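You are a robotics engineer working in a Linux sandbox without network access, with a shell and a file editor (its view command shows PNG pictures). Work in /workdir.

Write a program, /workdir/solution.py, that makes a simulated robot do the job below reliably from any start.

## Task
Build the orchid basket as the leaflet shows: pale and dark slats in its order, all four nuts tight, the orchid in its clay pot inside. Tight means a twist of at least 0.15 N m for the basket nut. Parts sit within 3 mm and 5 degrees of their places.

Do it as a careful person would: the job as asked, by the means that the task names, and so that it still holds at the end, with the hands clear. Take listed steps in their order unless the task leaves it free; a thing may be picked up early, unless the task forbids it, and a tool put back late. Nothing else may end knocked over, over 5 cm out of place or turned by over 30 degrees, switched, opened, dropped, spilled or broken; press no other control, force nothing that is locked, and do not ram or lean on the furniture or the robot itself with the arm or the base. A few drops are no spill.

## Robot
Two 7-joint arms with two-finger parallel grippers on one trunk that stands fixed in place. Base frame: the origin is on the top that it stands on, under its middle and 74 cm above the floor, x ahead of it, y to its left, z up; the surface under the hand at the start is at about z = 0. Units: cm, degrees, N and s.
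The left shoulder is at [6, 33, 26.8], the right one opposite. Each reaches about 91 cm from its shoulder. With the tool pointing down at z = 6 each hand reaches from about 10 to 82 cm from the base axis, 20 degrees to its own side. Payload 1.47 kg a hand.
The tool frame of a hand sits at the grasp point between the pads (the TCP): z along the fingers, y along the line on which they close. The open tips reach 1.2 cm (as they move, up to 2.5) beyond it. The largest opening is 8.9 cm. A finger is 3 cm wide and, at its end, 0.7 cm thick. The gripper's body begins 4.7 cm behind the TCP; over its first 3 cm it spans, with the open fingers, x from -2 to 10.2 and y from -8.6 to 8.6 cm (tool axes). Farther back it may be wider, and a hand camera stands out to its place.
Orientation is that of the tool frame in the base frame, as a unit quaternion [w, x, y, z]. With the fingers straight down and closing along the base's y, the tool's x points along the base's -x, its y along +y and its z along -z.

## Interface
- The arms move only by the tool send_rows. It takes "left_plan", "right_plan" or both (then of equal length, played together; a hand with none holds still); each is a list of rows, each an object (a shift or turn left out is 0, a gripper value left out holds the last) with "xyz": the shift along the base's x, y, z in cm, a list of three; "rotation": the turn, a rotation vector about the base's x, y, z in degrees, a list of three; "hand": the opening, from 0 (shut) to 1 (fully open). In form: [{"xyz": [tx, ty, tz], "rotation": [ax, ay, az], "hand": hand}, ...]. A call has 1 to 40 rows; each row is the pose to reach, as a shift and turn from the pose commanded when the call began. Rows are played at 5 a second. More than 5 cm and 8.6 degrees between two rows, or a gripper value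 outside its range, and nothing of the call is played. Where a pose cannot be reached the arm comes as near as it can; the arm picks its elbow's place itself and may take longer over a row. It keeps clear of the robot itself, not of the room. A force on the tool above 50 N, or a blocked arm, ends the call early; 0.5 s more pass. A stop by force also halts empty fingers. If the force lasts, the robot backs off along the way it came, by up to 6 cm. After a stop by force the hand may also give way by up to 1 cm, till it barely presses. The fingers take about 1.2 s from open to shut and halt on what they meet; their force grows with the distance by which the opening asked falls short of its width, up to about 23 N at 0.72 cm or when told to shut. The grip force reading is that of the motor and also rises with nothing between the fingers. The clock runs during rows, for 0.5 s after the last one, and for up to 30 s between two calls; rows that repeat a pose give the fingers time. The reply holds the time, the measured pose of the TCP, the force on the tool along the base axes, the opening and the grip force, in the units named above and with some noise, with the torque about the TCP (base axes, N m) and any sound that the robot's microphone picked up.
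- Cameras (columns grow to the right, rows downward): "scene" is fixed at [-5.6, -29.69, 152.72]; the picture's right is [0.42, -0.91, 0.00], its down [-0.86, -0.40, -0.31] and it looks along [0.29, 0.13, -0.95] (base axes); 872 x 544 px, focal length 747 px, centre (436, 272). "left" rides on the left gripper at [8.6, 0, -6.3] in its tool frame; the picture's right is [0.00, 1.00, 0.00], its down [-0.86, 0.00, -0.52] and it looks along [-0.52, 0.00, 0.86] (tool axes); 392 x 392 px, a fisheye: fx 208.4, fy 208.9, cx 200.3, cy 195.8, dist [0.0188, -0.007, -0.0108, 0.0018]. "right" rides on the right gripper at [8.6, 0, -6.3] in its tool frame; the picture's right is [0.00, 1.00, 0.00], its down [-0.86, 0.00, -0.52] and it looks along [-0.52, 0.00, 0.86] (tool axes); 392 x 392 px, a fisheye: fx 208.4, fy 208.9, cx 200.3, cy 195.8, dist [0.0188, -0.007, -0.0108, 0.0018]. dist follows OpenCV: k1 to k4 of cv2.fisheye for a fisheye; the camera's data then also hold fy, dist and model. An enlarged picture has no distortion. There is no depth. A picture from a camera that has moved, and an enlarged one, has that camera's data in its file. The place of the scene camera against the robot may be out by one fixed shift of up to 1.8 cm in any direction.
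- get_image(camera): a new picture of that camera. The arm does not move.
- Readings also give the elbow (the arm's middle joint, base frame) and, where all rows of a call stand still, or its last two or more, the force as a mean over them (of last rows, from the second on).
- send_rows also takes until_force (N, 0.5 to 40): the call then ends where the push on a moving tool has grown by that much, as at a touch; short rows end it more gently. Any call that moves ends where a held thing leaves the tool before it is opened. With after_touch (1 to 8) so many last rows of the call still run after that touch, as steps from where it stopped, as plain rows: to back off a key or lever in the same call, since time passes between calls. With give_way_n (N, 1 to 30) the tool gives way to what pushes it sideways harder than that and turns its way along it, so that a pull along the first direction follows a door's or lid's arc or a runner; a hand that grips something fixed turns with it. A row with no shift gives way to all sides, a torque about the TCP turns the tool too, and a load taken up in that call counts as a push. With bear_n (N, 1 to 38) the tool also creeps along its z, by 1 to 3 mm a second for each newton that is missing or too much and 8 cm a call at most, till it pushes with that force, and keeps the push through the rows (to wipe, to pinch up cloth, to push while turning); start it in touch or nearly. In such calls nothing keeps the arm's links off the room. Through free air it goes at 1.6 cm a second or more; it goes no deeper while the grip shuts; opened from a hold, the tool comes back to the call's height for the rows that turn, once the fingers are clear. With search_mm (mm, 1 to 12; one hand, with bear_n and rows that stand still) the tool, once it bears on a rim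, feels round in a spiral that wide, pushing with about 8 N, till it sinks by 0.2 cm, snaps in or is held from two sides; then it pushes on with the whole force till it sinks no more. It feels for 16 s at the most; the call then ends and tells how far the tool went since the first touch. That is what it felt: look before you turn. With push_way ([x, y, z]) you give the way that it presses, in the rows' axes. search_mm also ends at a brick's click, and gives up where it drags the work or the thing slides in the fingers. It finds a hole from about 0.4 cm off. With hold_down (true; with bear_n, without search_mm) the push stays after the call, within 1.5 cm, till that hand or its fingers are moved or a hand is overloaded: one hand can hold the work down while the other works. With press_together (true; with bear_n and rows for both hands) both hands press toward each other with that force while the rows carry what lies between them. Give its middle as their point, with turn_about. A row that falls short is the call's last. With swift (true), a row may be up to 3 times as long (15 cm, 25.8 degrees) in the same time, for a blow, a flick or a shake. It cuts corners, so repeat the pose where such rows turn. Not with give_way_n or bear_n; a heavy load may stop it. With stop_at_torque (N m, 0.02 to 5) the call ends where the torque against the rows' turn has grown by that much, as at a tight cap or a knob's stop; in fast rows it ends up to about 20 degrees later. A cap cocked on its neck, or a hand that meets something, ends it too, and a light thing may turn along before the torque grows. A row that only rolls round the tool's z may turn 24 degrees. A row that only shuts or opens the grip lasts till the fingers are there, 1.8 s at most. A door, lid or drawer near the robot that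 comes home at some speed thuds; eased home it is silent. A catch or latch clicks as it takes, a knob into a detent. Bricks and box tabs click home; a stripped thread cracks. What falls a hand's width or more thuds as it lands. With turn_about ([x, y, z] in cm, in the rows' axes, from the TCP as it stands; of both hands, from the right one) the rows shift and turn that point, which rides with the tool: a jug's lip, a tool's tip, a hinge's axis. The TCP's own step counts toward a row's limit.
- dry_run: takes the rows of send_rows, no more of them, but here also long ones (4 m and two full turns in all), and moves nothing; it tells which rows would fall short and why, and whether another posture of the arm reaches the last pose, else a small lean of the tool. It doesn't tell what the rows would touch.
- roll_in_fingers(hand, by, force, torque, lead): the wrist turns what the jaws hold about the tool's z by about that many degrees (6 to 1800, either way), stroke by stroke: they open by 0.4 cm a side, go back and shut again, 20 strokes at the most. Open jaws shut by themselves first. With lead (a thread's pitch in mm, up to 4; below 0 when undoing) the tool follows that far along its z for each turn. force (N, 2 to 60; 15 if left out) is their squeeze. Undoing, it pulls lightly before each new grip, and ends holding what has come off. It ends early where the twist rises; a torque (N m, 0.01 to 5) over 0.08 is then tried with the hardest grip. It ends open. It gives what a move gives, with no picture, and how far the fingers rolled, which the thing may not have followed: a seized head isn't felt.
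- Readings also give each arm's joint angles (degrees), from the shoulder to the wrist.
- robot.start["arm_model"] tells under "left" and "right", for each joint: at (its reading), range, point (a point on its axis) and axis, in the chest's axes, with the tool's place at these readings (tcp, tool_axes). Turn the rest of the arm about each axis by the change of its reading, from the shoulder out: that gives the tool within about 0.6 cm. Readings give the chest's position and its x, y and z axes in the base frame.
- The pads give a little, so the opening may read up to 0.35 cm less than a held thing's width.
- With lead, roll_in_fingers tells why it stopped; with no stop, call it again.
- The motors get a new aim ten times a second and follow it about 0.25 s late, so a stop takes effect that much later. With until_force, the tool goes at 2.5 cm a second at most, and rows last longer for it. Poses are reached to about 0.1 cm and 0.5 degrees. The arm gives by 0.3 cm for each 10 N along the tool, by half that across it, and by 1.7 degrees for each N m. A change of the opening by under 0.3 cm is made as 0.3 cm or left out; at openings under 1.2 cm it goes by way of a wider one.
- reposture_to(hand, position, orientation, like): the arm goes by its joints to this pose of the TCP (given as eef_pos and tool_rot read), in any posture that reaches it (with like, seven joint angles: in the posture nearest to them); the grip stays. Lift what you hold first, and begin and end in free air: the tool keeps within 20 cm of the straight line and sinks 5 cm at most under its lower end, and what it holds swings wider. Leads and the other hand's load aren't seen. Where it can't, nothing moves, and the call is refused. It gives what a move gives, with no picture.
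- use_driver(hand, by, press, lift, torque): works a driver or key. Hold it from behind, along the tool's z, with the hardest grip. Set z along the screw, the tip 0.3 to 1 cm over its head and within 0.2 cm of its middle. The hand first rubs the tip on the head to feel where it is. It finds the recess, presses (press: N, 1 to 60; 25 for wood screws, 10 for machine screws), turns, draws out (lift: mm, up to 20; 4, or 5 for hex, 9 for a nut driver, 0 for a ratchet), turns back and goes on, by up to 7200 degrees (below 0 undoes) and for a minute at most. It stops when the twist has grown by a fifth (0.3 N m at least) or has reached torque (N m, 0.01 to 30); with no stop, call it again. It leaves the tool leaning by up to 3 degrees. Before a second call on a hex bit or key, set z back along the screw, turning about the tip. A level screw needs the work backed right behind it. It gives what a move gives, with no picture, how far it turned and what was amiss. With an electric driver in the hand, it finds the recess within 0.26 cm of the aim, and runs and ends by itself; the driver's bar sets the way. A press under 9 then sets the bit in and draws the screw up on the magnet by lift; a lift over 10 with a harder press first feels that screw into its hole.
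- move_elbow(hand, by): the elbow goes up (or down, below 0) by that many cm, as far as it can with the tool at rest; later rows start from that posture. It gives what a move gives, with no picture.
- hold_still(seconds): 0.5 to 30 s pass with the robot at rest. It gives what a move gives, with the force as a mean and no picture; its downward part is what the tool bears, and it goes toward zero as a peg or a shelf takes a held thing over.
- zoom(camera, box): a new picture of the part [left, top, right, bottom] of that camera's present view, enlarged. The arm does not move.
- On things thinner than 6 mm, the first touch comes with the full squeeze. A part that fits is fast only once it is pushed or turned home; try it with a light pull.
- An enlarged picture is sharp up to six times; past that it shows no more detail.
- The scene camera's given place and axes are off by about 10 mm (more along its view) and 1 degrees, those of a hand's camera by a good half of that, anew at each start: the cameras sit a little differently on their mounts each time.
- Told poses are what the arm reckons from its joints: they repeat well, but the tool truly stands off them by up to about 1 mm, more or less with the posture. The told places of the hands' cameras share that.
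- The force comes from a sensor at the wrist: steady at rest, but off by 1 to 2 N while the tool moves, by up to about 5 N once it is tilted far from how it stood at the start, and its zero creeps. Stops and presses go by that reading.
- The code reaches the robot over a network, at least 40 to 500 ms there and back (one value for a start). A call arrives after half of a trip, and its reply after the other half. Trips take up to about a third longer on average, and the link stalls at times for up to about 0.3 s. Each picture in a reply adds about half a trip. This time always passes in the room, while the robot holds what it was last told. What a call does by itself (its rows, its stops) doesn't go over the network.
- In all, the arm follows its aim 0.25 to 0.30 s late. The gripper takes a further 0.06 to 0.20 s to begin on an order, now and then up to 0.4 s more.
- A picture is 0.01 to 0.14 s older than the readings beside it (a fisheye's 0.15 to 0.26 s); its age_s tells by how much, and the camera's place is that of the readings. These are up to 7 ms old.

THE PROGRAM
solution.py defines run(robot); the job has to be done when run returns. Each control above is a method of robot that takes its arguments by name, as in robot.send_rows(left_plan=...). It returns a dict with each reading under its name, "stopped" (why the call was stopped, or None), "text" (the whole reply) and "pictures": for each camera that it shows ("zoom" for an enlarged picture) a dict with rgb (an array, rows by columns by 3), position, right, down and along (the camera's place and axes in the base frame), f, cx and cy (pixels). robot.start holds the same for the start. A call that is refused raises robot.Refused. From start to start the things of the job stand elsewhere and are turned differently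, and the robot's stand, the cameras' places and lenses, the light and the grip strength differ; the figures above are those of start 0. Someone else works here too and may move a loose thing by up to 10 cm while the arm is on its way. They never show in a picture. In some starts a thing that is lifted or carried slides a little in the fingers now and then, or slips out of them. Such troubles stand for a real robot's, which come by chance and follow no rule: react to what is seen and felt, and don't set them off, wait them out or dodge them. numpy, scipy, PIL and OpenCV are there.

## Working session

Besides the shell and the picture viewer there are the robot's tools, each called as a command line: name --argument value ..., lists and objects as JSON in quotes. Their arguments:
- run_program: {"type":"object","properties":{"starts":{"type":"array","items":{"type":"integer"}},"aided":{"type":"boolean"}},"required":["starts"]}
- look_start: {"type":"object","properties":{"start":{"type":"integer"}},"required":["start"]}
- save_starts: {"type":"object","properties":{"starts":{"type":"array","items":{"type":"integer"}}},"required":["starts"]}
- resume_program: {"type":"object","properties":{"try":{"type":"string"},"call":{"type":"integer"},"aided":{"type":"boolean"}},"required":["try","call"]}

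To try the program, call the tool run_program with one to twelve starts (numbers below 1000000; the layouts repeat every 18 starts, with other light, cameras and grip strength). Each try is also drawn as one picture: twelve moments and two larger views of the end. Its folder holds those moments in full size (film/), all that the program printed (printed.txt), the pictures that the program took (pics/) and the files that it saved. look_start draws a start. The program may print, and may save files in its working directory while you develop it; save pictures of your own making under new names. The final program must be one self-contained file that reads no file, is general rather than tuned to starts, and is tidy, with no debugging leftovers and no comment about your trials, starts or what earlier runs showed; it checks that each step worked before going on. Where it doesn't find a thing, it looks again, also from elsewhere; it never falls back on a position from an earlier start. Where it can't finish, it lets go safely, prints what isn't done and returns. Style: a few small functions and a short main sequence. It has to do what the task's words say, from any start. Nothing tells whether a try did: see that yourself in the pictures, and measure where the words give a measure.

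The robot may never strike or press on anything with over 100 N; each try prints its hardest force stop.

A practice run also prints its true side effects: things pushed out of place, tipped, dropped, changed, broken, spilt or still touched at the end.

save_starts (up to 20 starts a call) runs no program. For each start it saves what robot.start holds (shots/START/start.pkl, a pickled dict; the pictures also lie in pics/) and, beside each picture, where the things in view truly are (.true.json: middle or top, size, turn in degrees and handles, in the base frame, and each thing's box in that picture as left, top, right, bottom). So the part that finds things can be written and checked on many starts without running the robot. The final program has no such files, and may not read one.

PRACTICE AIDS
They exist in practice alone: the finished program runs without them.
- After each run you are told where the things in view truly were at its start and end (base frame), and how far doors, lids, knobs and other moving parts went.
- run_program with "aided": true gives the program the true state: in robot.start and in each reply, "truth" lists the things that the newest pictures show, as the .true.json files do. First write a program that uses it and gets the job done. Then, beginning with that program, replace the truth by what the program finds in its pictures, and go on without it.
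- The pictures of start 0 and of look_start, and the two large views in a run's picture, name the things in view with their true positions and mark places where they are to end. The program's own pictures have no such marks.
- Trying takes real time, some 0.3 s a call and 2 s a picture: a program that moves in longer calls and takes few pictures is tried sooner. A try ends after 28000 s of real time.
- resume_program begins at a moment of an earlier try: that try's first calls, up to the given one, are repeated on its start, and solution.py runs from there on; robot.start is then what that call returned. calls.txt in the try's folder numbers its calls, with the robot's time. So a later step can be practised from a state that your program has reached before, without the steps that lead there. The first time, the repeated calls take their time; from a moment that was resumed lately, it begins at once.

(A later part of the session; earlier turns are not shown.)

run_program --starts '[73,75,76,77,79,80,81,82,83,84,86,88]' --aided true

```text
start 73: the program ran to its end; ended at 2193 s after 753 calls; force stops 0; side effects: none; picture: runs/026_start73/film.png
truly, at the start (base frame, cm): basket floor middle [26.9, -17.0, 5.7], turned 14.0 degrees; clay pot middle [51.9, 3.7, 3.8], turned 79.0 degrees; orchid middle [49.2, 17.7, 10.5], turned -92.0 degrees; pale basket slat middle [36.7, -3.6, 0.6], turned -1.0 degrees; pale basket slat middle [35.3, 1.8, 0.6], turned 2.0 degrees; pale basket slat middle [47.6, -9.8, 0.6], turned 1.0 degrees; pale basket slat middle [45.6, 35.9, 0.6], turned 163.0 degrees; dark basket slat middle [30.2, -29.7, 0.6], turned 0.0 degrees; dark basket slat middle [28.5, -36.7, 0.6], turned 11.0 degrees; dark basket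 slat middle [34.1, -45.4, 0.6], turned 5.0 degrees; dark basket slat middle [53.1, -32.7, 0.6], turned 105.0 degrees; pale basket slat middle [38.4, 29.2, 0.6], turned 7.0 degrees; pale basket slat middle [26.6, 19.1, 0.6], turned 1.0 degrees; pale basket slat middle [16.7, -64.7, 0.6], turned -125.0 degrees; pale basket slat middle [37.1, -68.5, 0.6], turned 143.0 degrees; dark basket slat middle [42.2, -53.4, 0.6], turned 9.0 degrees
truly, at the end (base frame, cm): basket floor middle [26.0, -16.7, 5.7], turned 10.0 degrees; clay pot middle [26.1, -16.7, 5.5], turned 88.0 degrees; orchid middle [27.5, -16.4, 12.2], turned -169.0 degrees; pale basket slat middle [27.2, -22.7, 2.3], turned 10.0 degrees; pale basket slat middle [31.9, -15.7, 3.5], turned -80.0 degrees; pale basket slat middle [20.1, -17.7, 3.5], turned -79.0 degrees; pale basket slat middle [20.2, -17.8, 8.3], turned 101.0 degrees; dark basket slat middle [27.2, -22.7, 4.7], turned 11.0 degrees; dark basket slat middle [20.1, -17.8, 5.9], turned 100.0 degrees; dark basket slat middle [31.9, -15.6, 5.9], turned 101.0 degrees; dark basket slat middle [27.2, -22.7, 9.5], turned -170.0 degrees; pale basket slat middle [31.9, -15.7, 8.3], turned -80.0 degrees; pale basket slat middle [25.0, -10.8, 7.1], turned 10.0 degrees; pale basket slat middle [27.1, -22.7, 7.1], turned 10.0 degrees; pale basket slat middle [24.9, -10.9, 2.3], turned -169.0 degrees; dark basket slat middle [25.0, -10.8, 4.7], turned 11.0 degrees
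2188 #750 ALL DONE
max elbow y 33.8 side 43.97398405410832 cpu 191 {'reposture_to': 402, 'get_image': 0, 'send_rows': 953, 'zoom': 0, 'roll_in_fingers': 838}

start 75: the program ran to its end; ended at 2144 s after 728 calls; force stops 0; side effects: none; picture: runs/026_start75/film.png
truly, at the start (base frame, cm): basket floor middle [39.3, -20.0, 5.7], turned 85.0 degrees; clay pot middle [47.6, -3.9, 3.8], turned -96.0 degrees; orchid middle [48.9, 12.8, 10.5], turned -73.0 degrees; pale basket slat middle [34.4, -4.0, 0.6], turned -8.0 degrees; pale basket slat middle [34.0, 2.1, 0.6], turned 0.0 degrees; pale basket slat middle [31.1, 6.9, 0.6], turned 2.0 degrees; pale basket slat middle [34.0, 11.0, 0.6], turned 1.0 degrees; dark basket slat middle [23.3, -38.4, 0.6], turned -174.0 degrees; dark basket slat middle [22.6, -12.5, 0.6], turned -82.0 degrees; dark basket slat middle [43.4, -38.8, 0.6], turned 63.0 degrees; dark basket slat middle [55.3, -56.7, 0.6], turned -83.0 degrees; pale basket slat middle [31.3, 16.5, 0.6], turned 3.0 degrees; pale basket slat middle [29.2, 24.6, 0.6], turned 11.0 degrees; pale basket slat middle [63.9, -43.1, 0.6], turned -6.0 degrees; pale basket slat middle [20.1, -60.7, 0.6], turned 174.0 degrees; dark basket slat middle [42.7, -54.9, 0.6], turned -178.0 degrees
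truly, at the end (base frame, cm): basket floor middle [39.3, -19.7, 5.7], turned 80.0 degrees; clay pot middle [39.4, -19.8, 5.5], turned -106.0 degrees; orchid middle [39.5, -18.4, 12.2], turned -98.0 degrees; pale basket slat middle [45.2, -20.8, 2.3], turned 80.0 degrees; pale basket slat middle [40.3, -13.8, 3.5], turned -10.0 degrees; pale basket slat middle [33.5, -18.7, 7.1], turned 80.0 degrees; pale basket slat middle [40.4, -13.8, 8.3], turned -10.0 degrees; dark basket slat middle [33.4, -18.6, 9.5], turned -100.0 degrees; dark basket slat middle [40.4, -13.8, 5.9], turned 170.0 degrees; dark basket slat middle [45.2, -20.8, 9.5], turned -100.0 degrees; dark basket slat middle [38.3, -25.6, 5.9], turned -10.0 degrees; pale basket slat middle [38.2, -25.7, 3.5], turned -10.0 degrees; pale basket slat middle [45.2, -20.8, 7.1], turned -100.0 degrees; pale basket slat middle [38.2, -25.7, 8.3], turned -10.0 degrees; pale basket slat middle [33.5, -18.6, 2.3], turned -100.0 degrees; dark basket slat middle [45.2, -20.7, 4.7], turned -100.0 degrees
2139 #725 ALL DONE
max elbow y 31.9 side 43.7452663737008 cpu 188 {'reposture_to': 371, 'get_image': 0, 'send_rows': 928, 'zoom': 0, 'roll_in_fingers': 844}

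start 76: the program ran to its end; ended at 2220 s after 782 calls; force stops 0; side effects: none; picture: runs/026_start76/film.png
truly, at the start (base frame, cm): basket floor middle [19.0, -15.7, 5.7], turned 119.0 degrees; clay pot middle [43.8, 3.1, 3.8], turned 56.0 degrees; orchid middle [44.9, 16.7, 10.5], turned -109.0 degrees; pale basket slat middle [29.8, 0.2, 0.6], turned 7.0 degrees; pale basket slat middle [28.9, 7.1, 0.6], turned 2.0 degrees; pale basket slat middle [25.8, 11.9, 0.6], turned 1.0 degrees; pale basket slat middle [21.7, 16.2, 0.6], turned -5.0 degrees; dark basket slat middle [37.5, -20.8, 0.6], turned -95.0 degrees; dark basket slat middle [28.4, -35.8, 0.6], turned -3.0 degrees; dark basket slat middle [49.0, -35.7, 0.6], turned 178.0 degrees; dark basket slat middle [22.1, -41.4, 0.6], turned -1.0 degrees; pale basket slat middle [18.3, 22.3, 0.6], turned -2.0 degrees; pale basket slat middle [24.2, 35.6, 0.6], turned 150.0 degrees; pale basket slat middle [33.5, -51.8, 0.6], turned 3.0 degrees; pale basket slat middle [22.1, -60.8, 0.6], turned 168.0 degrees; dark basket slat middle [30.0, -46.0, 0.6], turned -6.0 degrees
truly, at the end (base frame, cm): basket floor middle [21.2, -12.1, 5.7], turned 133.0 degrees; clay pot middle [21.3, -12.2, 5.5], turned -143.0 degrees; orchid middle [20.2, -10.9, 12.2], turned -48.0 degrees; pale basket slat middle [25.6, -8.0, 2.3], turned -47.0 degrees; pale basket slat middle [25.2, -16.4, 3.5], turned -137.0 degrees; pale basket slat middle [16.8, -16.2, 7.1], turned -47.0 degrees; pale basket slat middle [25.6, -8.1, 7.1], turned -47.0 degrees; dark basket slat middle [17.1, -7.8, 5.9], turned -137.0 degrees; dark basket slat middle [25.2, -16.4, 5.9], turned 43.0 degrees; dark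 basket slat middle [16.7, -16.2, 4.7], turned 133.0 degrees; dark basket slat middle [16.8, -16.1, 9.5], turned 133.0 degrees; pale basket slat middle [25.2, -16.4, 8.3], turned 43.0 degrees; pale basket slat middle [17.1, -7.8, 8.3], turned -137.0 degrees; pale basket slat middle [16.7, -16.2, 2.3], turned -48.0 degrees; pale basket slat middle [17.1, -7.8, 3.5], turned -137.0 degrees; dark basket slat middle [25.6, -7.9, 9.5], turned 133.0 degrees
2214 #777 ALL DONE
max elbow y 38.5 side 48.84958526510119 cpu 195 {'reposture_to': 432, 'get_image': 0, 'send_rows': 958, 'zoom': 0, 'roll_in_fingers': 829}

start 77: the program ran to its end; ended at 2286 s after 797 calls; force stops 0; side effects: none; picture: runs/026_start77/film.png
truly, at the start (base frame, cm): basket floor middle [36.0, -13.0, 5.7], turned -90.0 degrees; clay pot middle [48.9, 4.6, 3.8], turned -85.0 degrees; orchid middle [55.4, 17.7, 10.5], turned -75.0 degrees; pale basket slat middle [30.2, -0.3, 0.6], turned 2.0 degrees; pale basket slat middle [21.5, 5.1, 0.6], turned 9.0 degrees; pale basket slat middle [33.6, 11.6, 0.6], turned 4.0 degrees; pale basket slat middle [31.0, 19.1, 0.6], turned 23.0 degrees; dark basket slat middle [23.9, -25.8, 0.6], turned -13.0 degrees; dark basket slat middle [44.2, -32.4, 0.6], turned -4.0 degrees; dark basket slat middle [55.7, -53.9, 0.6], turned 84.0 degrees; dark basket slat middle [27.4, -42.3, 0.6], turned -1.0 degrees; pale basket slat middle [32.7, 39.6, 0.6], turned 21.0 degrees; pale basket slat middle [40.2, 26.4, 0.6], turned 5.0 degrees; pale basket slat middle [33.2, -51.7, 0.6], turned 2.0 degrees; pale basket slat middle [34.6, -62.5, 0.6], turned 2.0 degrees; dark basket slat middle [33.2, -47.6, 0.6], turned 1.0 degrees
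truly, at the end (base frame, cm): basket floor middle [35.6, -13.1, 5.7], turned -90.0 degrees; clay pot middle [35.7, -13.1, 5.5], turned -145.0 degrees; orchid middle [35.6, -11.6, 12.2], turned -90.0 degrees; pale basket slat middle [41.6, -13.1, 2.3], turned 90.0 degrees; pale basket slat middle [41.7, -13.2, 7.1], turned -90.0 degrees; pale basket slat middle [35.7, -7.1, 3.5], turned 0.0 degrees; pale basket slat middle [29.6, -13.1, 7.1], turned -90.0 degrees; dark basket slat middle [29.6, -13.1, 9.5], turned 90.0 degrees; dark basket slat middle [41.6, -13.1, 4.7], turned 90.0 degrees; dark basket slat middle [35.7, -7.2, 5.9], turned 180.0 degrees; dark basket slat middle [29.6, -13.0, 4.7], turned 89.0 degrees; pale basket slat middle [35.7, -19.2, 3.5], turned 0.0 degrees; pale basket slat middle [35.6, -19.2, 8.3], turned 0.0 degrees; pale basket slat middle [35.6, -7.1, 8.3], turned 0.0 degrees; pale basket slat middle [29.6, -13.1, 2.3], turned 90.0 degrees; dark basket slat middle [41.6, -13.3, 9.5], turned 90.0 degrees
2281 #794 ALL DONE
max elbow y 38.4 side 49.152878940217136 cpu 243 {'reposture_to': 458, 'get_image': 0, 'send_rows': 1026, 'zoom': 0, 'roll_in_fingers': 802}

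start 79: the program ran to its end; ended at 2292 s after 747 calls; force stops 0; side effects: none; picture: runs/026_start79/film.png
truly, at the start (base frame, cm): basket floor middle [31.5, 23.4, 5.7], turned 106.0 degrees; clay pot middle [30.1, 44.0, 3.8], turned 173.0 degrees; orchid middle [45.0, 53.5, 10.5], turned -90.0 degrees; pale basket slat middle [20.4, 37.4, 0.6], turned 4.0 degrees; pale basket slat middle [57.4, 56.9, 0.6], turned -67.0 degrees; pale basket slat middle [49.0, 33.1, 0.6], turned 89.0 degrees; pale basket slat middle [26.6, 51.0, 0.6], turned 1.0 degrees; dark basket slat middle [25.9, 8.4, 0.6], turned -10.0 degrees; dark basket slat middle [23.9, 2.7, 0.6], turned -2.0 degrees; dark basket slat middle [29.0, -2.0, 0.6], turned -1.0 degrees; dark basket slat middle [29.0, -7.0, 0.6], turned 1.0 degrees; pale basket slat middle [32.4, 74.1, 0.6], turned 156.0 degrees; pale basket slat middle [30.6, 61.3, 0.6], turned 152.0 degrees; pale basket slat middle [35.0, -14.2, 0.6], turned 162.0 degrees; pale basket slat middle [37.3, -30.9, 0.6], turned -160.0 degrees; dark basket slat middle [12.3, -12.2, 0.6], turned 0.0 degrees
truly, at the end (base frame, cm): basket floor middle [31.1, 23.9, 5.7], turned 103.0 degrees; clay pot middle [31.2, 23.9, 5.5], turned 96.0 degrees; orchid middle [30.7, 25.4, 12.2], turned -78.0 degrees; pale basket slat middle [29.7, 29.7, 8.3], turned 13.0 degrees; pale basket slat middle [29.7, 29.8, 3.5], turned -167.0 degrees; pale basket slat middle [25.2, 22.5, 7.1], turned 103.0 degrees; pale basket slat middle [25.2, 22.6, 2.3], turned -77.0 degrees; dark basket slat middle [36.9, 25.3, 4.7], turned -77.0 degrees; dark basket slat middle [29.7, 29.8, 5.9], turned 13.0 degrees; dark basket slat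 middle [25.2, 22.6, 4.7], turned -77.0 degrees; dark basket slat middle [36.8, 25.4, 9.5], turned 103.0 degrees; pale basket slat middle [32.4, 18.1, 8.3], turned 13.0 degrees; pale basket slat middle [37.0, 25.3, 2.3], turned 103.0 degrees; pale basket slat middle [36.9, 25.4, 7.1], turned -77.0 degrees; pale basket slat middle [32.5, 18.1, 3.5], turned -167.0 degrees; dark basket slat middle [25.2, 22.5, 9.5], turned -77.0 degrees
2285 #744 ALL DONE
max elbow y 55.71 side 84.9108704393694 cpu 222 {'reposture_to': 506, 'get_image': 0, 'send_rows': 927, 'zoom': 0, 'roll_in_fingers': 858}

start 80: the program ran to its end; ended at 2346 s after 813 calls; force stops 0; side effects: none; picture: runs/026_start80/film.png
truly, at the start (base frame, cm): basket floor middle [18.5, -11.9, 5.7], turned -92.0 degrees; clay pot middle [43.8, 6.7, 3.8], turned -90.0 degrees; orchid middle [45.1, 19.9, 10.5], turned -81.0 degrees; pale basket slat middle [25.2, 1.1, 0.6], turned -9.0 degrees; pale basket slat middle [30.1, 6.6, 0.6], turned 2.0 degrees; pale basket slat middle [26.2, 11.3, 0.6], turned -3.0 degrees; pale basket slat middle [19.7, 36.4, 0.6], turned -10.0 degrees; dark basket slat middle [36.3, -17.3, 0.6], turned -4.0 degrees; dark basket slat middle [32.4, -27.5, 0.6], turned 155.0 degrees; dark basket slat middle [46.8, -51.6, 0.6], turned -162.0 degrees; dark basket slat middle [31.6, -40.1, 0.6], turned 18.0 degrees; pale basket slat middle [29.3, 19.7, 0.6], turned 11.0 degrees; pale basket slat middle [28.1, 25.6, 0.6], turned 4.0 degrees; pale basket slat middle [24.6, -51.9, 0.6], turned -1.0 degrees; pale basket slat middle [24.3, -65.5, 0.6], turned -34.0 degrees; dark basket slat middle [28.0, -46.5, 0.6], turned 3.0 degrees
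truly, at the end (base frame, cm): basket floor middle [18.9, -7.1, 5.7], turned -126.0 degrees; clay pot middle [19.0, -7.0, 5.5], turned -109.0 degrees; orchid middle [19.8, -5.9, 12.2], turned -124.0 degrees; pale basket slat middle [23.8, -10.7, 2.3], turned -125.0 degrees; pale basket slat middle [15.5, -12.0, 3.5], turned 144.0 degrees; pale basket slat middle [23.8, -10.6, 7.1], turned -126.0 degrees; pale basket slat middle [15.4, -12.0, 8.3], turned -36.0 degrees; dark basket slat middle [14.1, -3.6, 4.7], turned 54.0 degrees; dark basket slat middle [15.5, -11.9, 5.9], turned -36.0 degrees; dark basket slat middle [23.8, -10.6, 4.7], turned -126.0 degrees; dark basket slat middle [22.5, -2.3, 5.9], turned -37.0 degrees; pale basket slat middle [22.5, -2.3, 3.5], turned -36.0 degrees; pale basket slat middle [22.5, -2.3, 8.3], turned -37.0 degrees; pale basket slat middle [14.1, -3.5, 7.1], turned -126.0 degrees; pale basket slat middle [14.2, -3.5, 2.3], turned 54.0 degrees; dark basket slat middle [23.8, -10.6, 9.5], turned 54.0 degrees
2340 #810 ALL DONE
max elbow y 40.62 side 48.99962749978555 cpu 220 {'reposture_to': 448, 'get_image': 0, 'send_rows': 1099, 'zoom': 0, 'roll_in_fingers': 798}

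start 81: the program ran to its end; ended at 2120 s after 702 calls; force stops 0; side effects: none; picture: runs/026_start81/film.png
truly, at the start (base frame, cm): basket floor middle [36.2, -11.7, 5.7], turned -88.0 degrees; clay pot middle [51.7, -10.8, 3.8], turned -36.0 degrees; orchid middle [50.2, 8.0, 10.5], turned -107.0 degrees; pale basket slat middle [34.8, 0.9, 0.6], turned -1.0 degrees; pale basket slat middle [20.8, 7.0, 0.6], turned -1.0 degrees; pale basket slat middle [35.3, 11.6, 0.6], turned 2.0 degrees; pale basket slat middle [34.0, 16.0, 0.6], turned 1.0 degrees; dark basket slat middle [20.2, -13.7, 0.6], turned 68.0 degrees; dark basket slat middle [48.3, -29.1, 0.6], turned -82.0 degrees; dark basket slat middle [28.1, -28.1, 0.6], turned 15.0 degrees; dark basket slat middle [23.4, -44.5, 0.6], turned -6.0 degrees; pale basket slat middle [29.2, 20.2, 0.6], turned 174.0 degrees; pale basket slat middle [29.9, 27.4, 0.6], turned 167.0 degrees; pale basket slat middle [34.9, -51.5, 0.6], turned 20.0 degrees; pale basket slat middle [52.4, -57.2, 0.6], turned 170.0 degrees; dark basket slat middle [39.2, -65.2, 0.6], turned 110.0 degrees
truly, at the end (base frame, cm): basket floor middle [35.5, -12.1, 5.7], turned -88.0 degrees; clay pot middle [35.7, -12.1, 5.5], turned -34.0 degrees; orchid middle [35.5, -10.7, 12.2], turned -87.0 degrees; pale basket slat middle [41.5, -11.9, 2.3], turned 92.0 degrees; pale basket slat middle [29.5, -12.2, 2.3], turned 92.0 degrees; pale basket slat middle [41.5, -11.9, 7.1], turned -88.0 degrees; pale basket slat middle [29.6, -12.3, 7.1], turned -88.0 degrees; dark basket slat middle [29.6, -12.2, 4.7], turned 91.0 degrees; dark basket slat middle [35.4, -6.2, 5.9], turned 1.0 degrees; dark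 basket slat middle [35.8, -18.1, 5.9], turned 2.0 degrees; dark basket slat middle [41.5, -12.0, 9.5], turned 92.0 degrees; pale basket slat middle [35.4, -6.2, 8.3], turned -178.0 degrees; pale basket slat middle [35.7, -18.2, 3.5], turned -178.0 degrees; pale basket slat middle [35.8, -18.1, 8.3], turned 1.0 degrees; pale basket slat middle [35.3, -6.1, 3.5], turned -178.0 degrees; dark basket slat middle [41.6, -11.9, 4.7], turned -88.0 degrees
2115 #699 ALL DONE
max elbow y 37.31 side 49.27556356904021 cpu 193 {'reposture_to': 387, 'get_image': 0, 'send_rows': 927, 'zoom': 0, 'roll_in_fingers': 806}

start 82: the program ran to its end; ended at 2029 s after 683 calls; force stops 0; side effects: none; picture: runs/026_start82/film.png
truly, at the start (base frame, cm): basket floor middle [34.6, -18.6, 5.7], turned 171.0 degrees; clay pot middle [43.4, -3.2, 3.8], turned -171.0 degrees; orchid middle [53.5, 20.0, 10.5], turned -97.0 degrees; pale basket slat middle [26.6, -2.5, 0.6], turned 156.0 degrees; pale basket slat middle [35.9, 6.9, 0.6], turned -1.0 degrees; pale basket slat middle [34.0, 11.4, 0.6], turned -5.0 degrees; pale basket slat middle [34.0, 16.0, 0.6], turned 1.0 degrees; dark basket slat middle [49.7, -3.8, 0.6], turned -90.0 degrees; dark basket slat middle [27.9, -33.2, 0.6], turned -175.0 degrees; dark basket slat middle [28.6, -49.5, 0.6], turned 175.0 degrees; dark basket slat middle [27.9, -41.9, 0.6], turned -174.0 degrees; pale basket slat middle [23.2, 20.6, 0.6], turned 2.0 degrees; pale basket slat middle [31.4, 29.8, 0.6], turned 2.0 degrees; pale basket slat middle [30.8, -63.6, 0.6], turned -170.0 degrees; pale basket slat middle [36.8, -56.3, 0.6], turned -13.0 degrees; dark basket slat middle [56.6, -46.3, 0.6], turned 9.0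 degrees
truly, at the end (base frame, cm): basket floor middle [34.5, -18.4, 5.7], turned 169.0 degrees; clay pot middle [34.5, -18.5, 5.5], turned 178.0 degrees; orchid middle [32.9, -18.3, 12.2], turned -10.0 degrees; pale basket slat middle [28.7, -17.3, 3.5], turned 79.0 degrees; pale basket slat middle [35.6, -12.6, 7.1], turned -11.0 degrees; pale basket slat middle [33.3, -24.4, 7.1], turned -10.0 degrees; pale basket slat middle [28.5, -17.4, 8.3], turned -100.0 degrees; dark basket slat middle [40.4, -19.5, 5.9], turned -100.0 degrees; dark basket slat middle [33.4, -24.4, 9.5], turned 169.0 degrees; dark basket slat middle [33.4, -24.3, 4.7], turned 170.0 degrees; dark basket slat middle [35.6, -12.6, 9.5], turned 169.0 degrees; pale basket slat middle [40.3, -19.6, 8.3], turned 80.0 degrees; pale basket slat middle [40.3, -19.6, 3.5], turned -101.0 degrees; pale basket slat middle [33.3, -24.4, 2.3], turned 170.0 degrees; pale basket slat middle [35.7, -12.5, 2.3], turned -11.0 degrees; dark basket slat middle [35.7, -12.6, 4.7], turned -11.0 degrees
2024 #680 ALL DONE
max elbow y 37.5 side 49.636670356998934 cpu 187 {'reposture_to': 365, 'get_image': 0, 'send_rows': 879, 'zoom': 0, 'roll_in_fingers': 784}

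start 83: the program ran to its end; ended at 2103 s after 708 calls; force stops 0; side effects: none; picture: runs/026_start83/film.png
truly, at the start (base frame, cm): basket floor middle [35.1, -19.2, 5.7], turned 75.0 degrees; clay pot middle [50.8, -12.2, 3.8], turned -29.0 degrees; orchid middle [50.1, 14.8, 10.5], turned -95.0 degrees; pale basket slat middle [35.6, -6.4, 0.6], turned -1.0 degrees; pale basket slat middle [30.0, -1.0, 0.6], turned 173.0 degrees; pale basket slat middle [34.1, 4.3, 0.6], turned 0.0 degrees; pale basket slat middle [26.7, 12.1, 0.6], turned 0.0 degrees; dark basket slat middle [34.0, -32.0, 0.6], turned -1.0 degrees; dark basket slat middle [29.9, -41.0, 0.6], turned -14.0 degrees; dark basket slat middle [53.3, -35.3, 0.6], turned -82.0 degrees; dark basket slat middle [34.7, -46.7, 0.6], turned 1.0 degrees; pale basket slat middle [36.2, 17.2, 0.6], turned 1.0 degrees; pale basket slat middle [37.8, 22.7, 0.6], turned -7.0 degrees; pale basket slat middle [32.0, -60.7, 0.6], turned -4.0 degrees; pale basket slat middle [34.8, -67.4, 0.6], turned 162.0 degrees; dark basket slat middle [33.7, -51.0, 0.6], turned -3.0 degrees
truly, at the end (base frame, cm): basket floor middle [35.1, -19.2, 5.7], turned 71.0 degrees; clay pot middle [35.2, -19.3, 5.5], turned -49.0 degrees; orchid middle [35.6, -17.7, 12.2], turned -109.0 degrees; pale basket slat middle [40.7, -21.2, 2.3], turned 70.0 degrees; pale basket slat middle [40.8, -21.2, 7.1], turned -109.0 degrees; pale basket slat middle [33.1, -24.9, 3.5], turned -19.0 degrees; pale basket slat middle [37.0, -13.5, 8.3], turned -19.0 degrees; dark basket slat middle [40.8, -21.3, 4.7], turned 71.0 degrees; dark basket slat middle [29.4, -17.3, 4.7], turned 71.0 degrees; dark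 basket slat middle [37.1, -13.5, 5.9], turned -18.0 degrees; dark basket slat middle [40.7, -21.2, 9.5], turned 71.0 degrees; pale basket slat middle [29.3, -17.3, 7.1], turned -109.0 degrees; pale basket slat middle [33.1, -25.0, 8.3], turned -19.0 degrees; pale basket slat middle [29.4, -17.3, 2.3], turned 71.0 degrees; pale basket slat middle [37.0, -13.5, 3.5], turned 161.0 degrees; dark basket slat middle [33.1, -25.0, 5.9], turned -19.0 degrees
2095 #704 ALL DONE
max elbow y 33.0 side 43.98686191148308 cpu 181 {'reposture_to': 350, 'get_image': 0, 'send_rows': 914, 'zoom': 0, 'roll_in_fingers': 838}

start 84: the program ran to its end; ended at 2343 s after 733 calls; force stops 0; side effects: none; picture: runs/026_start84/film.png
truly, at the start (base frame, cm): basket floor middle [28.2, -10.7, 5.7], turned -90.0 degrees; clay pot middle [50.1, 14.2, 3.8], turned 69.0 degrees; orchid middle [48.8, 28.0, 10.5], turned -75.0 degrees; pale basket slat middle [27.9, 11.6, 0.6], turned 4.0 degrees; pale basket slat middle [21.1, 3.6, 0.6], turned -5.0 degrees; pale basket slat middle [32.5, 22.8, 0.6], turned -30.0 degrees; pale basket slat middle [30.1, 49.3, 0.6], turned -175.0 degrees; dark basket slat middle [41.1, -10.1, 0.6], turned 80.0 degrees; dark basket slat middle [33.9, -23.1, 0.6], turned 3.0 degrees; dark basket slat middle [47.1, -26.2, 0.6], turned 93.0 degrees; dark basket slat middle [25.6, -29.2, 0.6], turned 5.0 degrees; pale basket slat middle [30.8, 30.5, 0.6], turned -1.0 degrees; pale basket slat middle [23.8, 37.9, 0.6], turned 16.0 degrees; pale basket slat middle [55.3, -35.2, 0.6], turned -120.0 degrees; pale basket slat middle [39.3, -43.2, 0.6], turned -171.0 degrees; dark basket slat middle [19.9, -37.8, 0.6], turned 165.0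 degrees
truly, at the end (base frame, cm): basket floor middle [27.9, -10.7, 5.7], turned -93.0 degrees; clay pot middle [27.8, -10.8, 5.5], turned 97.0 degrees; orchid middle [27.8, -9.2, 12.2], turned -94.0 degrees; pale basket slat middle [27.7, -16.7, 3.5], turned -3.0 degrees; pale basket slat middle [33.9, -11.0, 2.3], turned 87.0 degrees; pale basket slat middle [28.3, -4.8, 3.5], turned -3.0 degrees; pale basket slat middle [27.7, -16.7, 8.3], turned 177.0 degrees; dark basket slat middle [34.0, -11.0, 4.7], turned 87.0 degrees; dark basket slat middle [22.0, -10.4, 4.7], turned 88.0 degrees; dark basket slat middle [28.2, -4.8, 5.9], turned -3.0 degrees; dark basket slat middle [33.9, -11.0, 9.5], turned 87.0 degrees; pale basket slat middle [22.0, -10.5, 7.1], turned -93.0 degrees; pale basket slat middle [28.3, -4.8, 8.3], turned -3.0 degrees; pale basket slat middle [34.0, -11.0, 7.1], turned -93.0 degrees; pale basket slat middle [21.9, -10.4, 2.3], turned -93.0 degrees; dark basket slat middle [21.9, -10.5, 9.5], turned -93.0 degrees
2337 #730 ALL DONE
max elbow y 42.81 side 58.81903578202511 cpu 192 {'reposture_to': 462, 'get_image': 0, 'send_rows': 1040, 'zoom': 0, 'roll_in_fingers': 840}

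start 86: the program ran to its end; ended at 1970 s after 673 calls; force stops 0; side effects: none; picture: runs/026_start86/film.png
truly, at the start (base frame, cm): basket floor middle [36.0, -13.0, 5.7], turned -90.0 degrees; clay pot middle [64.4, 21.1, 3.8], turned -161.0 degrees; orchid middle [48.3, 22.2, 10.5], turned -89.0 degrees; pale basket slat middle [25.7, 0.5, 0.6], turned -171.0 degrees; pale basket slat middle [33.7, 6.6, 0.6], turned -6.0 degrees; pale basket slat middle [32.2, 11.8, 0.6], turned -4.0 degrees; pale basket slat middle [34.5, 16.6, 0.6], turned -2.0 degrees; dark basket slat middle [53.1, -44.6, 0.6], turned -175.0 degrees; dark basket slat middle [31.7, -32.9, 0.6], turned 1.0 degrees; dark basket slat middle [26.9, -27.1, 0.6], turned 14.0 degrees; dark basket slat middle [26.9, -59.2, 0.6], turned -156.0 degrees; pale basket slat middle [31.1, 22.4, 0.6], turned -2.0 degrees; pale basket slat middle [24.3, 29.3, 0.6], turned 8.0 degrees; pale basket slat middle [43.3, -50.0, 0.6], turned -7.0 degrees; pale basket slat middle [51.4, -57.7, 0.6], turned 6.0 degrees; dark basket slat middle [26.3, -41.8, 0.6], turned -139.0 degrees
truly, at the end (base frame, cm): basket floor middle [35.8, -12.7, 5.7], turned -90.0 degrees; clay pot middle [35.8, -12.9, 5.5], turned 79.0 degrees; orchid middle [35.8, -11.3, 12.2], turned -90.0 degrees; pale basket slat middle [41.8, -12.6, 2.3], turned -89.0 degrees; pale basket slat middle [35.9, -18.8, 3.5], turned 1.0 degrees; pale basket slat middle [41.8, -12.7, 7.1], turned -89.0 degrees; pale basket slat middle [35.7, -6.8, 8.3], turned 0.0 degrees; dark basket slat middle [41.8, -12.6, 4.7], turned -89.0 degrees; dark basket slat middle [29.8, -12.7, 9.5], turned 91.0 degrees; dark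 basket slat middle [35.8, -6.8, 5.9], turned 1.0 degrees; dark basket slat middle [29.8, -12.7, 4.7], turned -89.0 degrees; pale basket slat middle [29.7, -12.8, 7.1], turned -90.0 degrees; pale basket slat middle [35.8, -18.8, 8.3], turned 0.0 degrees; pale basket slat middle [29.8, -12.8, 2.3], turned 91.0 degrees; pale basket slat middle [35.7, -6.8, 3.5], turned 1.0 degrees; dark basket slat middle [41.7, -12.7, 9.5], turned -89.0 degrees
1966 #670 ALL DONE
max elbow y 39.1 side 49.22952101728969 cpu 190 {'reposture_to': 316, 'get_image': 0, 'send_rows': 860, 'zoom': 0, 'roll_in_fingers': 794}

start 88: the program ran to its end; ended at 2140 s after 722 calls; force stops 0; side effects: none; picture: runs/026_start88/film.png
truly, at the start (base frame, cm): basket floor middle [34.0, -11.4, 5.7], turned 1.0 degrees; clay pot middle [59.7, 15.5, 3.8], turned 107.0 degrees; orchid middle [49.6, 16.8, 10.5], turned -81.0 degrees; pale basket slat middle [40.3, 1.2, 0.6], turned 7.0 degrees; pale basket slat middle [31.7, 6.8, 0.6], turned -3.0 degrees; pale basket slat middle [32.4, 11.7, 0.6], turned -1.0 degrees; pale basket slat middle [34.6, 16.1, 0.6], turned -3.0 degrees; dark basket slat middle [52.3, -17.9, 0.6], turned -117.0 degrees; dark basket slat middle [21.2, -27.5, 0.6], turned -11.0 degrees; dark basket slat middle [34.7, -34.4, 0.6], turned -1.0 degrees; dark basket slat middle [54.5, -44.5, 0.6], turned 102.0 degrees; pale basket slat middle [34.3, 25.2, 0.6], turned -4.0 degrees; pale basket slat middle [45.8, 34.2, 0.6], turned 41.0 degrees; pale basket slat middle [32.2, -54.5, 0.6], turned -3.0 degrees; pale basket slat middle [32.7, -65.2, 0.6], turned -66.0 degrees; dark basket slat middle [29.8, -43.7, 0.6], turned 11.0 degrees
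truly, at the end (base frame, cm): basket floor middle [33.2, -11.7, 5.7], turned 1.0 degrees; clay pot middle [33.3, -11.8, 5.5], turned 47.0 degrees; orchid middle [34.7, -11.9, 12.2], turned -178.0 degrees; pale basket slat middle [33.2, -17.7, 2.3], turned 1.0 degrees; pale basket slat middle [33.3, -17.7, 7.1], turned 0.0 degrees; pale basket slat middle [33.2, -5.8, 7.1], turned 0.0 degrees; pale basket slat middle [39.2, -11.7, 8.3], turned -89.0 degrees; dark basket slat middle [33.3, -17.7, 4.7], turned -180.0 degrees; dark basket slat middle [33.3, -17.8, 9.5], turned 0.0 degrees; dark basket slat middle [39.2, -11.6, 5.9], turned 90.0 degrees; dark basket slat middle [27.3, -11.8, 5.9], turned -90.0 degrees; pale basket slat middle [27.3, -11.9, 8.3], turned -90.0 degrees; pale basket slat middle [27.2, -11.8, 3.5], turned -89.0 degrees; pale basket slat middle [39.3, -11.6, 3.5], turned 90.0 degrees; pale basket slat middle [33.3, -5.8, 2.3], turned 0.0 degrees; dark basket slat middle [33.2, -5.8, 4.7], turned 0.0 degrees
2135 #719 ALL DONE
max elbow y 36.1 side 48.772276910038556 cpu 197 {'reposture_to': 391, 'get_image': 0, 'send_rows': 947, 'zoom': 0, 'roll_in_fingers': 802}
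```

```bash
cd /workdir; ls; wc -l src/*; ls runs | tail -15; cat mk.sh; cat exp16.py
```

```text
__pycache__
cal0.py
cam0.py
chk.py
col.py
dev.py
e1.py
e2.py
e3.py
ed.py
ev.py
exp1.py
exp10.py
exp11.py
exp12.py
exp13.py
exp13b.py
exp14.py
exp14b.py
exp15.py
exp16.py
exp2.py
exp3.py
exp4.py
exp5.py
exp6.py
exp7.py
exp8.py
exp9.py
ld.py
lib0.py
lib1.py
mk.sh
mont.py
mounts.py
o1.txt
o2.txt
pics
quick.py
runs
setup5.py
shots
solution.py
src
src_old1
src_old2
src_old3
src_old4
src_old5
src_old6
start0
sv.py
t1.py
t10.py
t11.py
t12.py
t13.py
t14.py
t15.py
t16.py
t17.py
t18.py
t19.py
t2.py
t20.py
t21.py
t22.py
t23.py
t24.py
t25.py
t26.py
t27.py
t28.py
t29.py
t3.py
t30.py
t31.py
t32.py
t33.py
t34.py
t35.py
t36.py
t37.py
t38.py
t39.py
t4.py
t40.py
t41.py
t42.py
t43.py
t44.py
t5.py
t6.py
t7.py
t8.py
t9.py
tile.py
tr.py
v
v.png
x.py
  205 src/a_head.py
   60 src/b_view.py
  134 src/c_find.py
  254 src/d_fit.py
  201 src/e_arm.py
  118 src/f_table.py
  332 src/g_job.py
  240 src/h_steps.py
 1544 total
025_start36
025_start37
025_start43
026_start73
026_start75
026_start76
026_start77
026_start79
026_start80
026_start81
026_start82
026_start83
026_start84
026_start86
026_start88
#!/bin/bash
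cat src/[a-z]_*.py dev.py $1 > solution.py; python3 -m py_compile solution.py
NUTS=[]
_assemble=assemble
def assemble(hands,goals,*a):
    e=_assemble(hands,goals,*a)
    if goals[0].kind=='nut': NUTS.append(e)
    return e
_plant=plant_orchid
def plant_orchid(hands):
    for e in NUTS[:3] if int(abs(hands.arms[0].mount[0])*1000)%2 else []:
        a=hands.use(e.arm); hands.locate_basket(a,hands.pose_for(e).at(TRAVEL)); p=hands.pose_for(e).moved(-.2*UP); a.grip(3.8)
        if a.swing(p.at(TRAVEL)) and a.feel(p.moved(3*UP)) and a.settle(p.moved(3*UP)) and a.land(p):
            note('RECHECK',e.goal.place[:2],*a.roll(120.0)); a.grip(3.8)
        a.rise(TRAVEL)
    _plant(hands)
```

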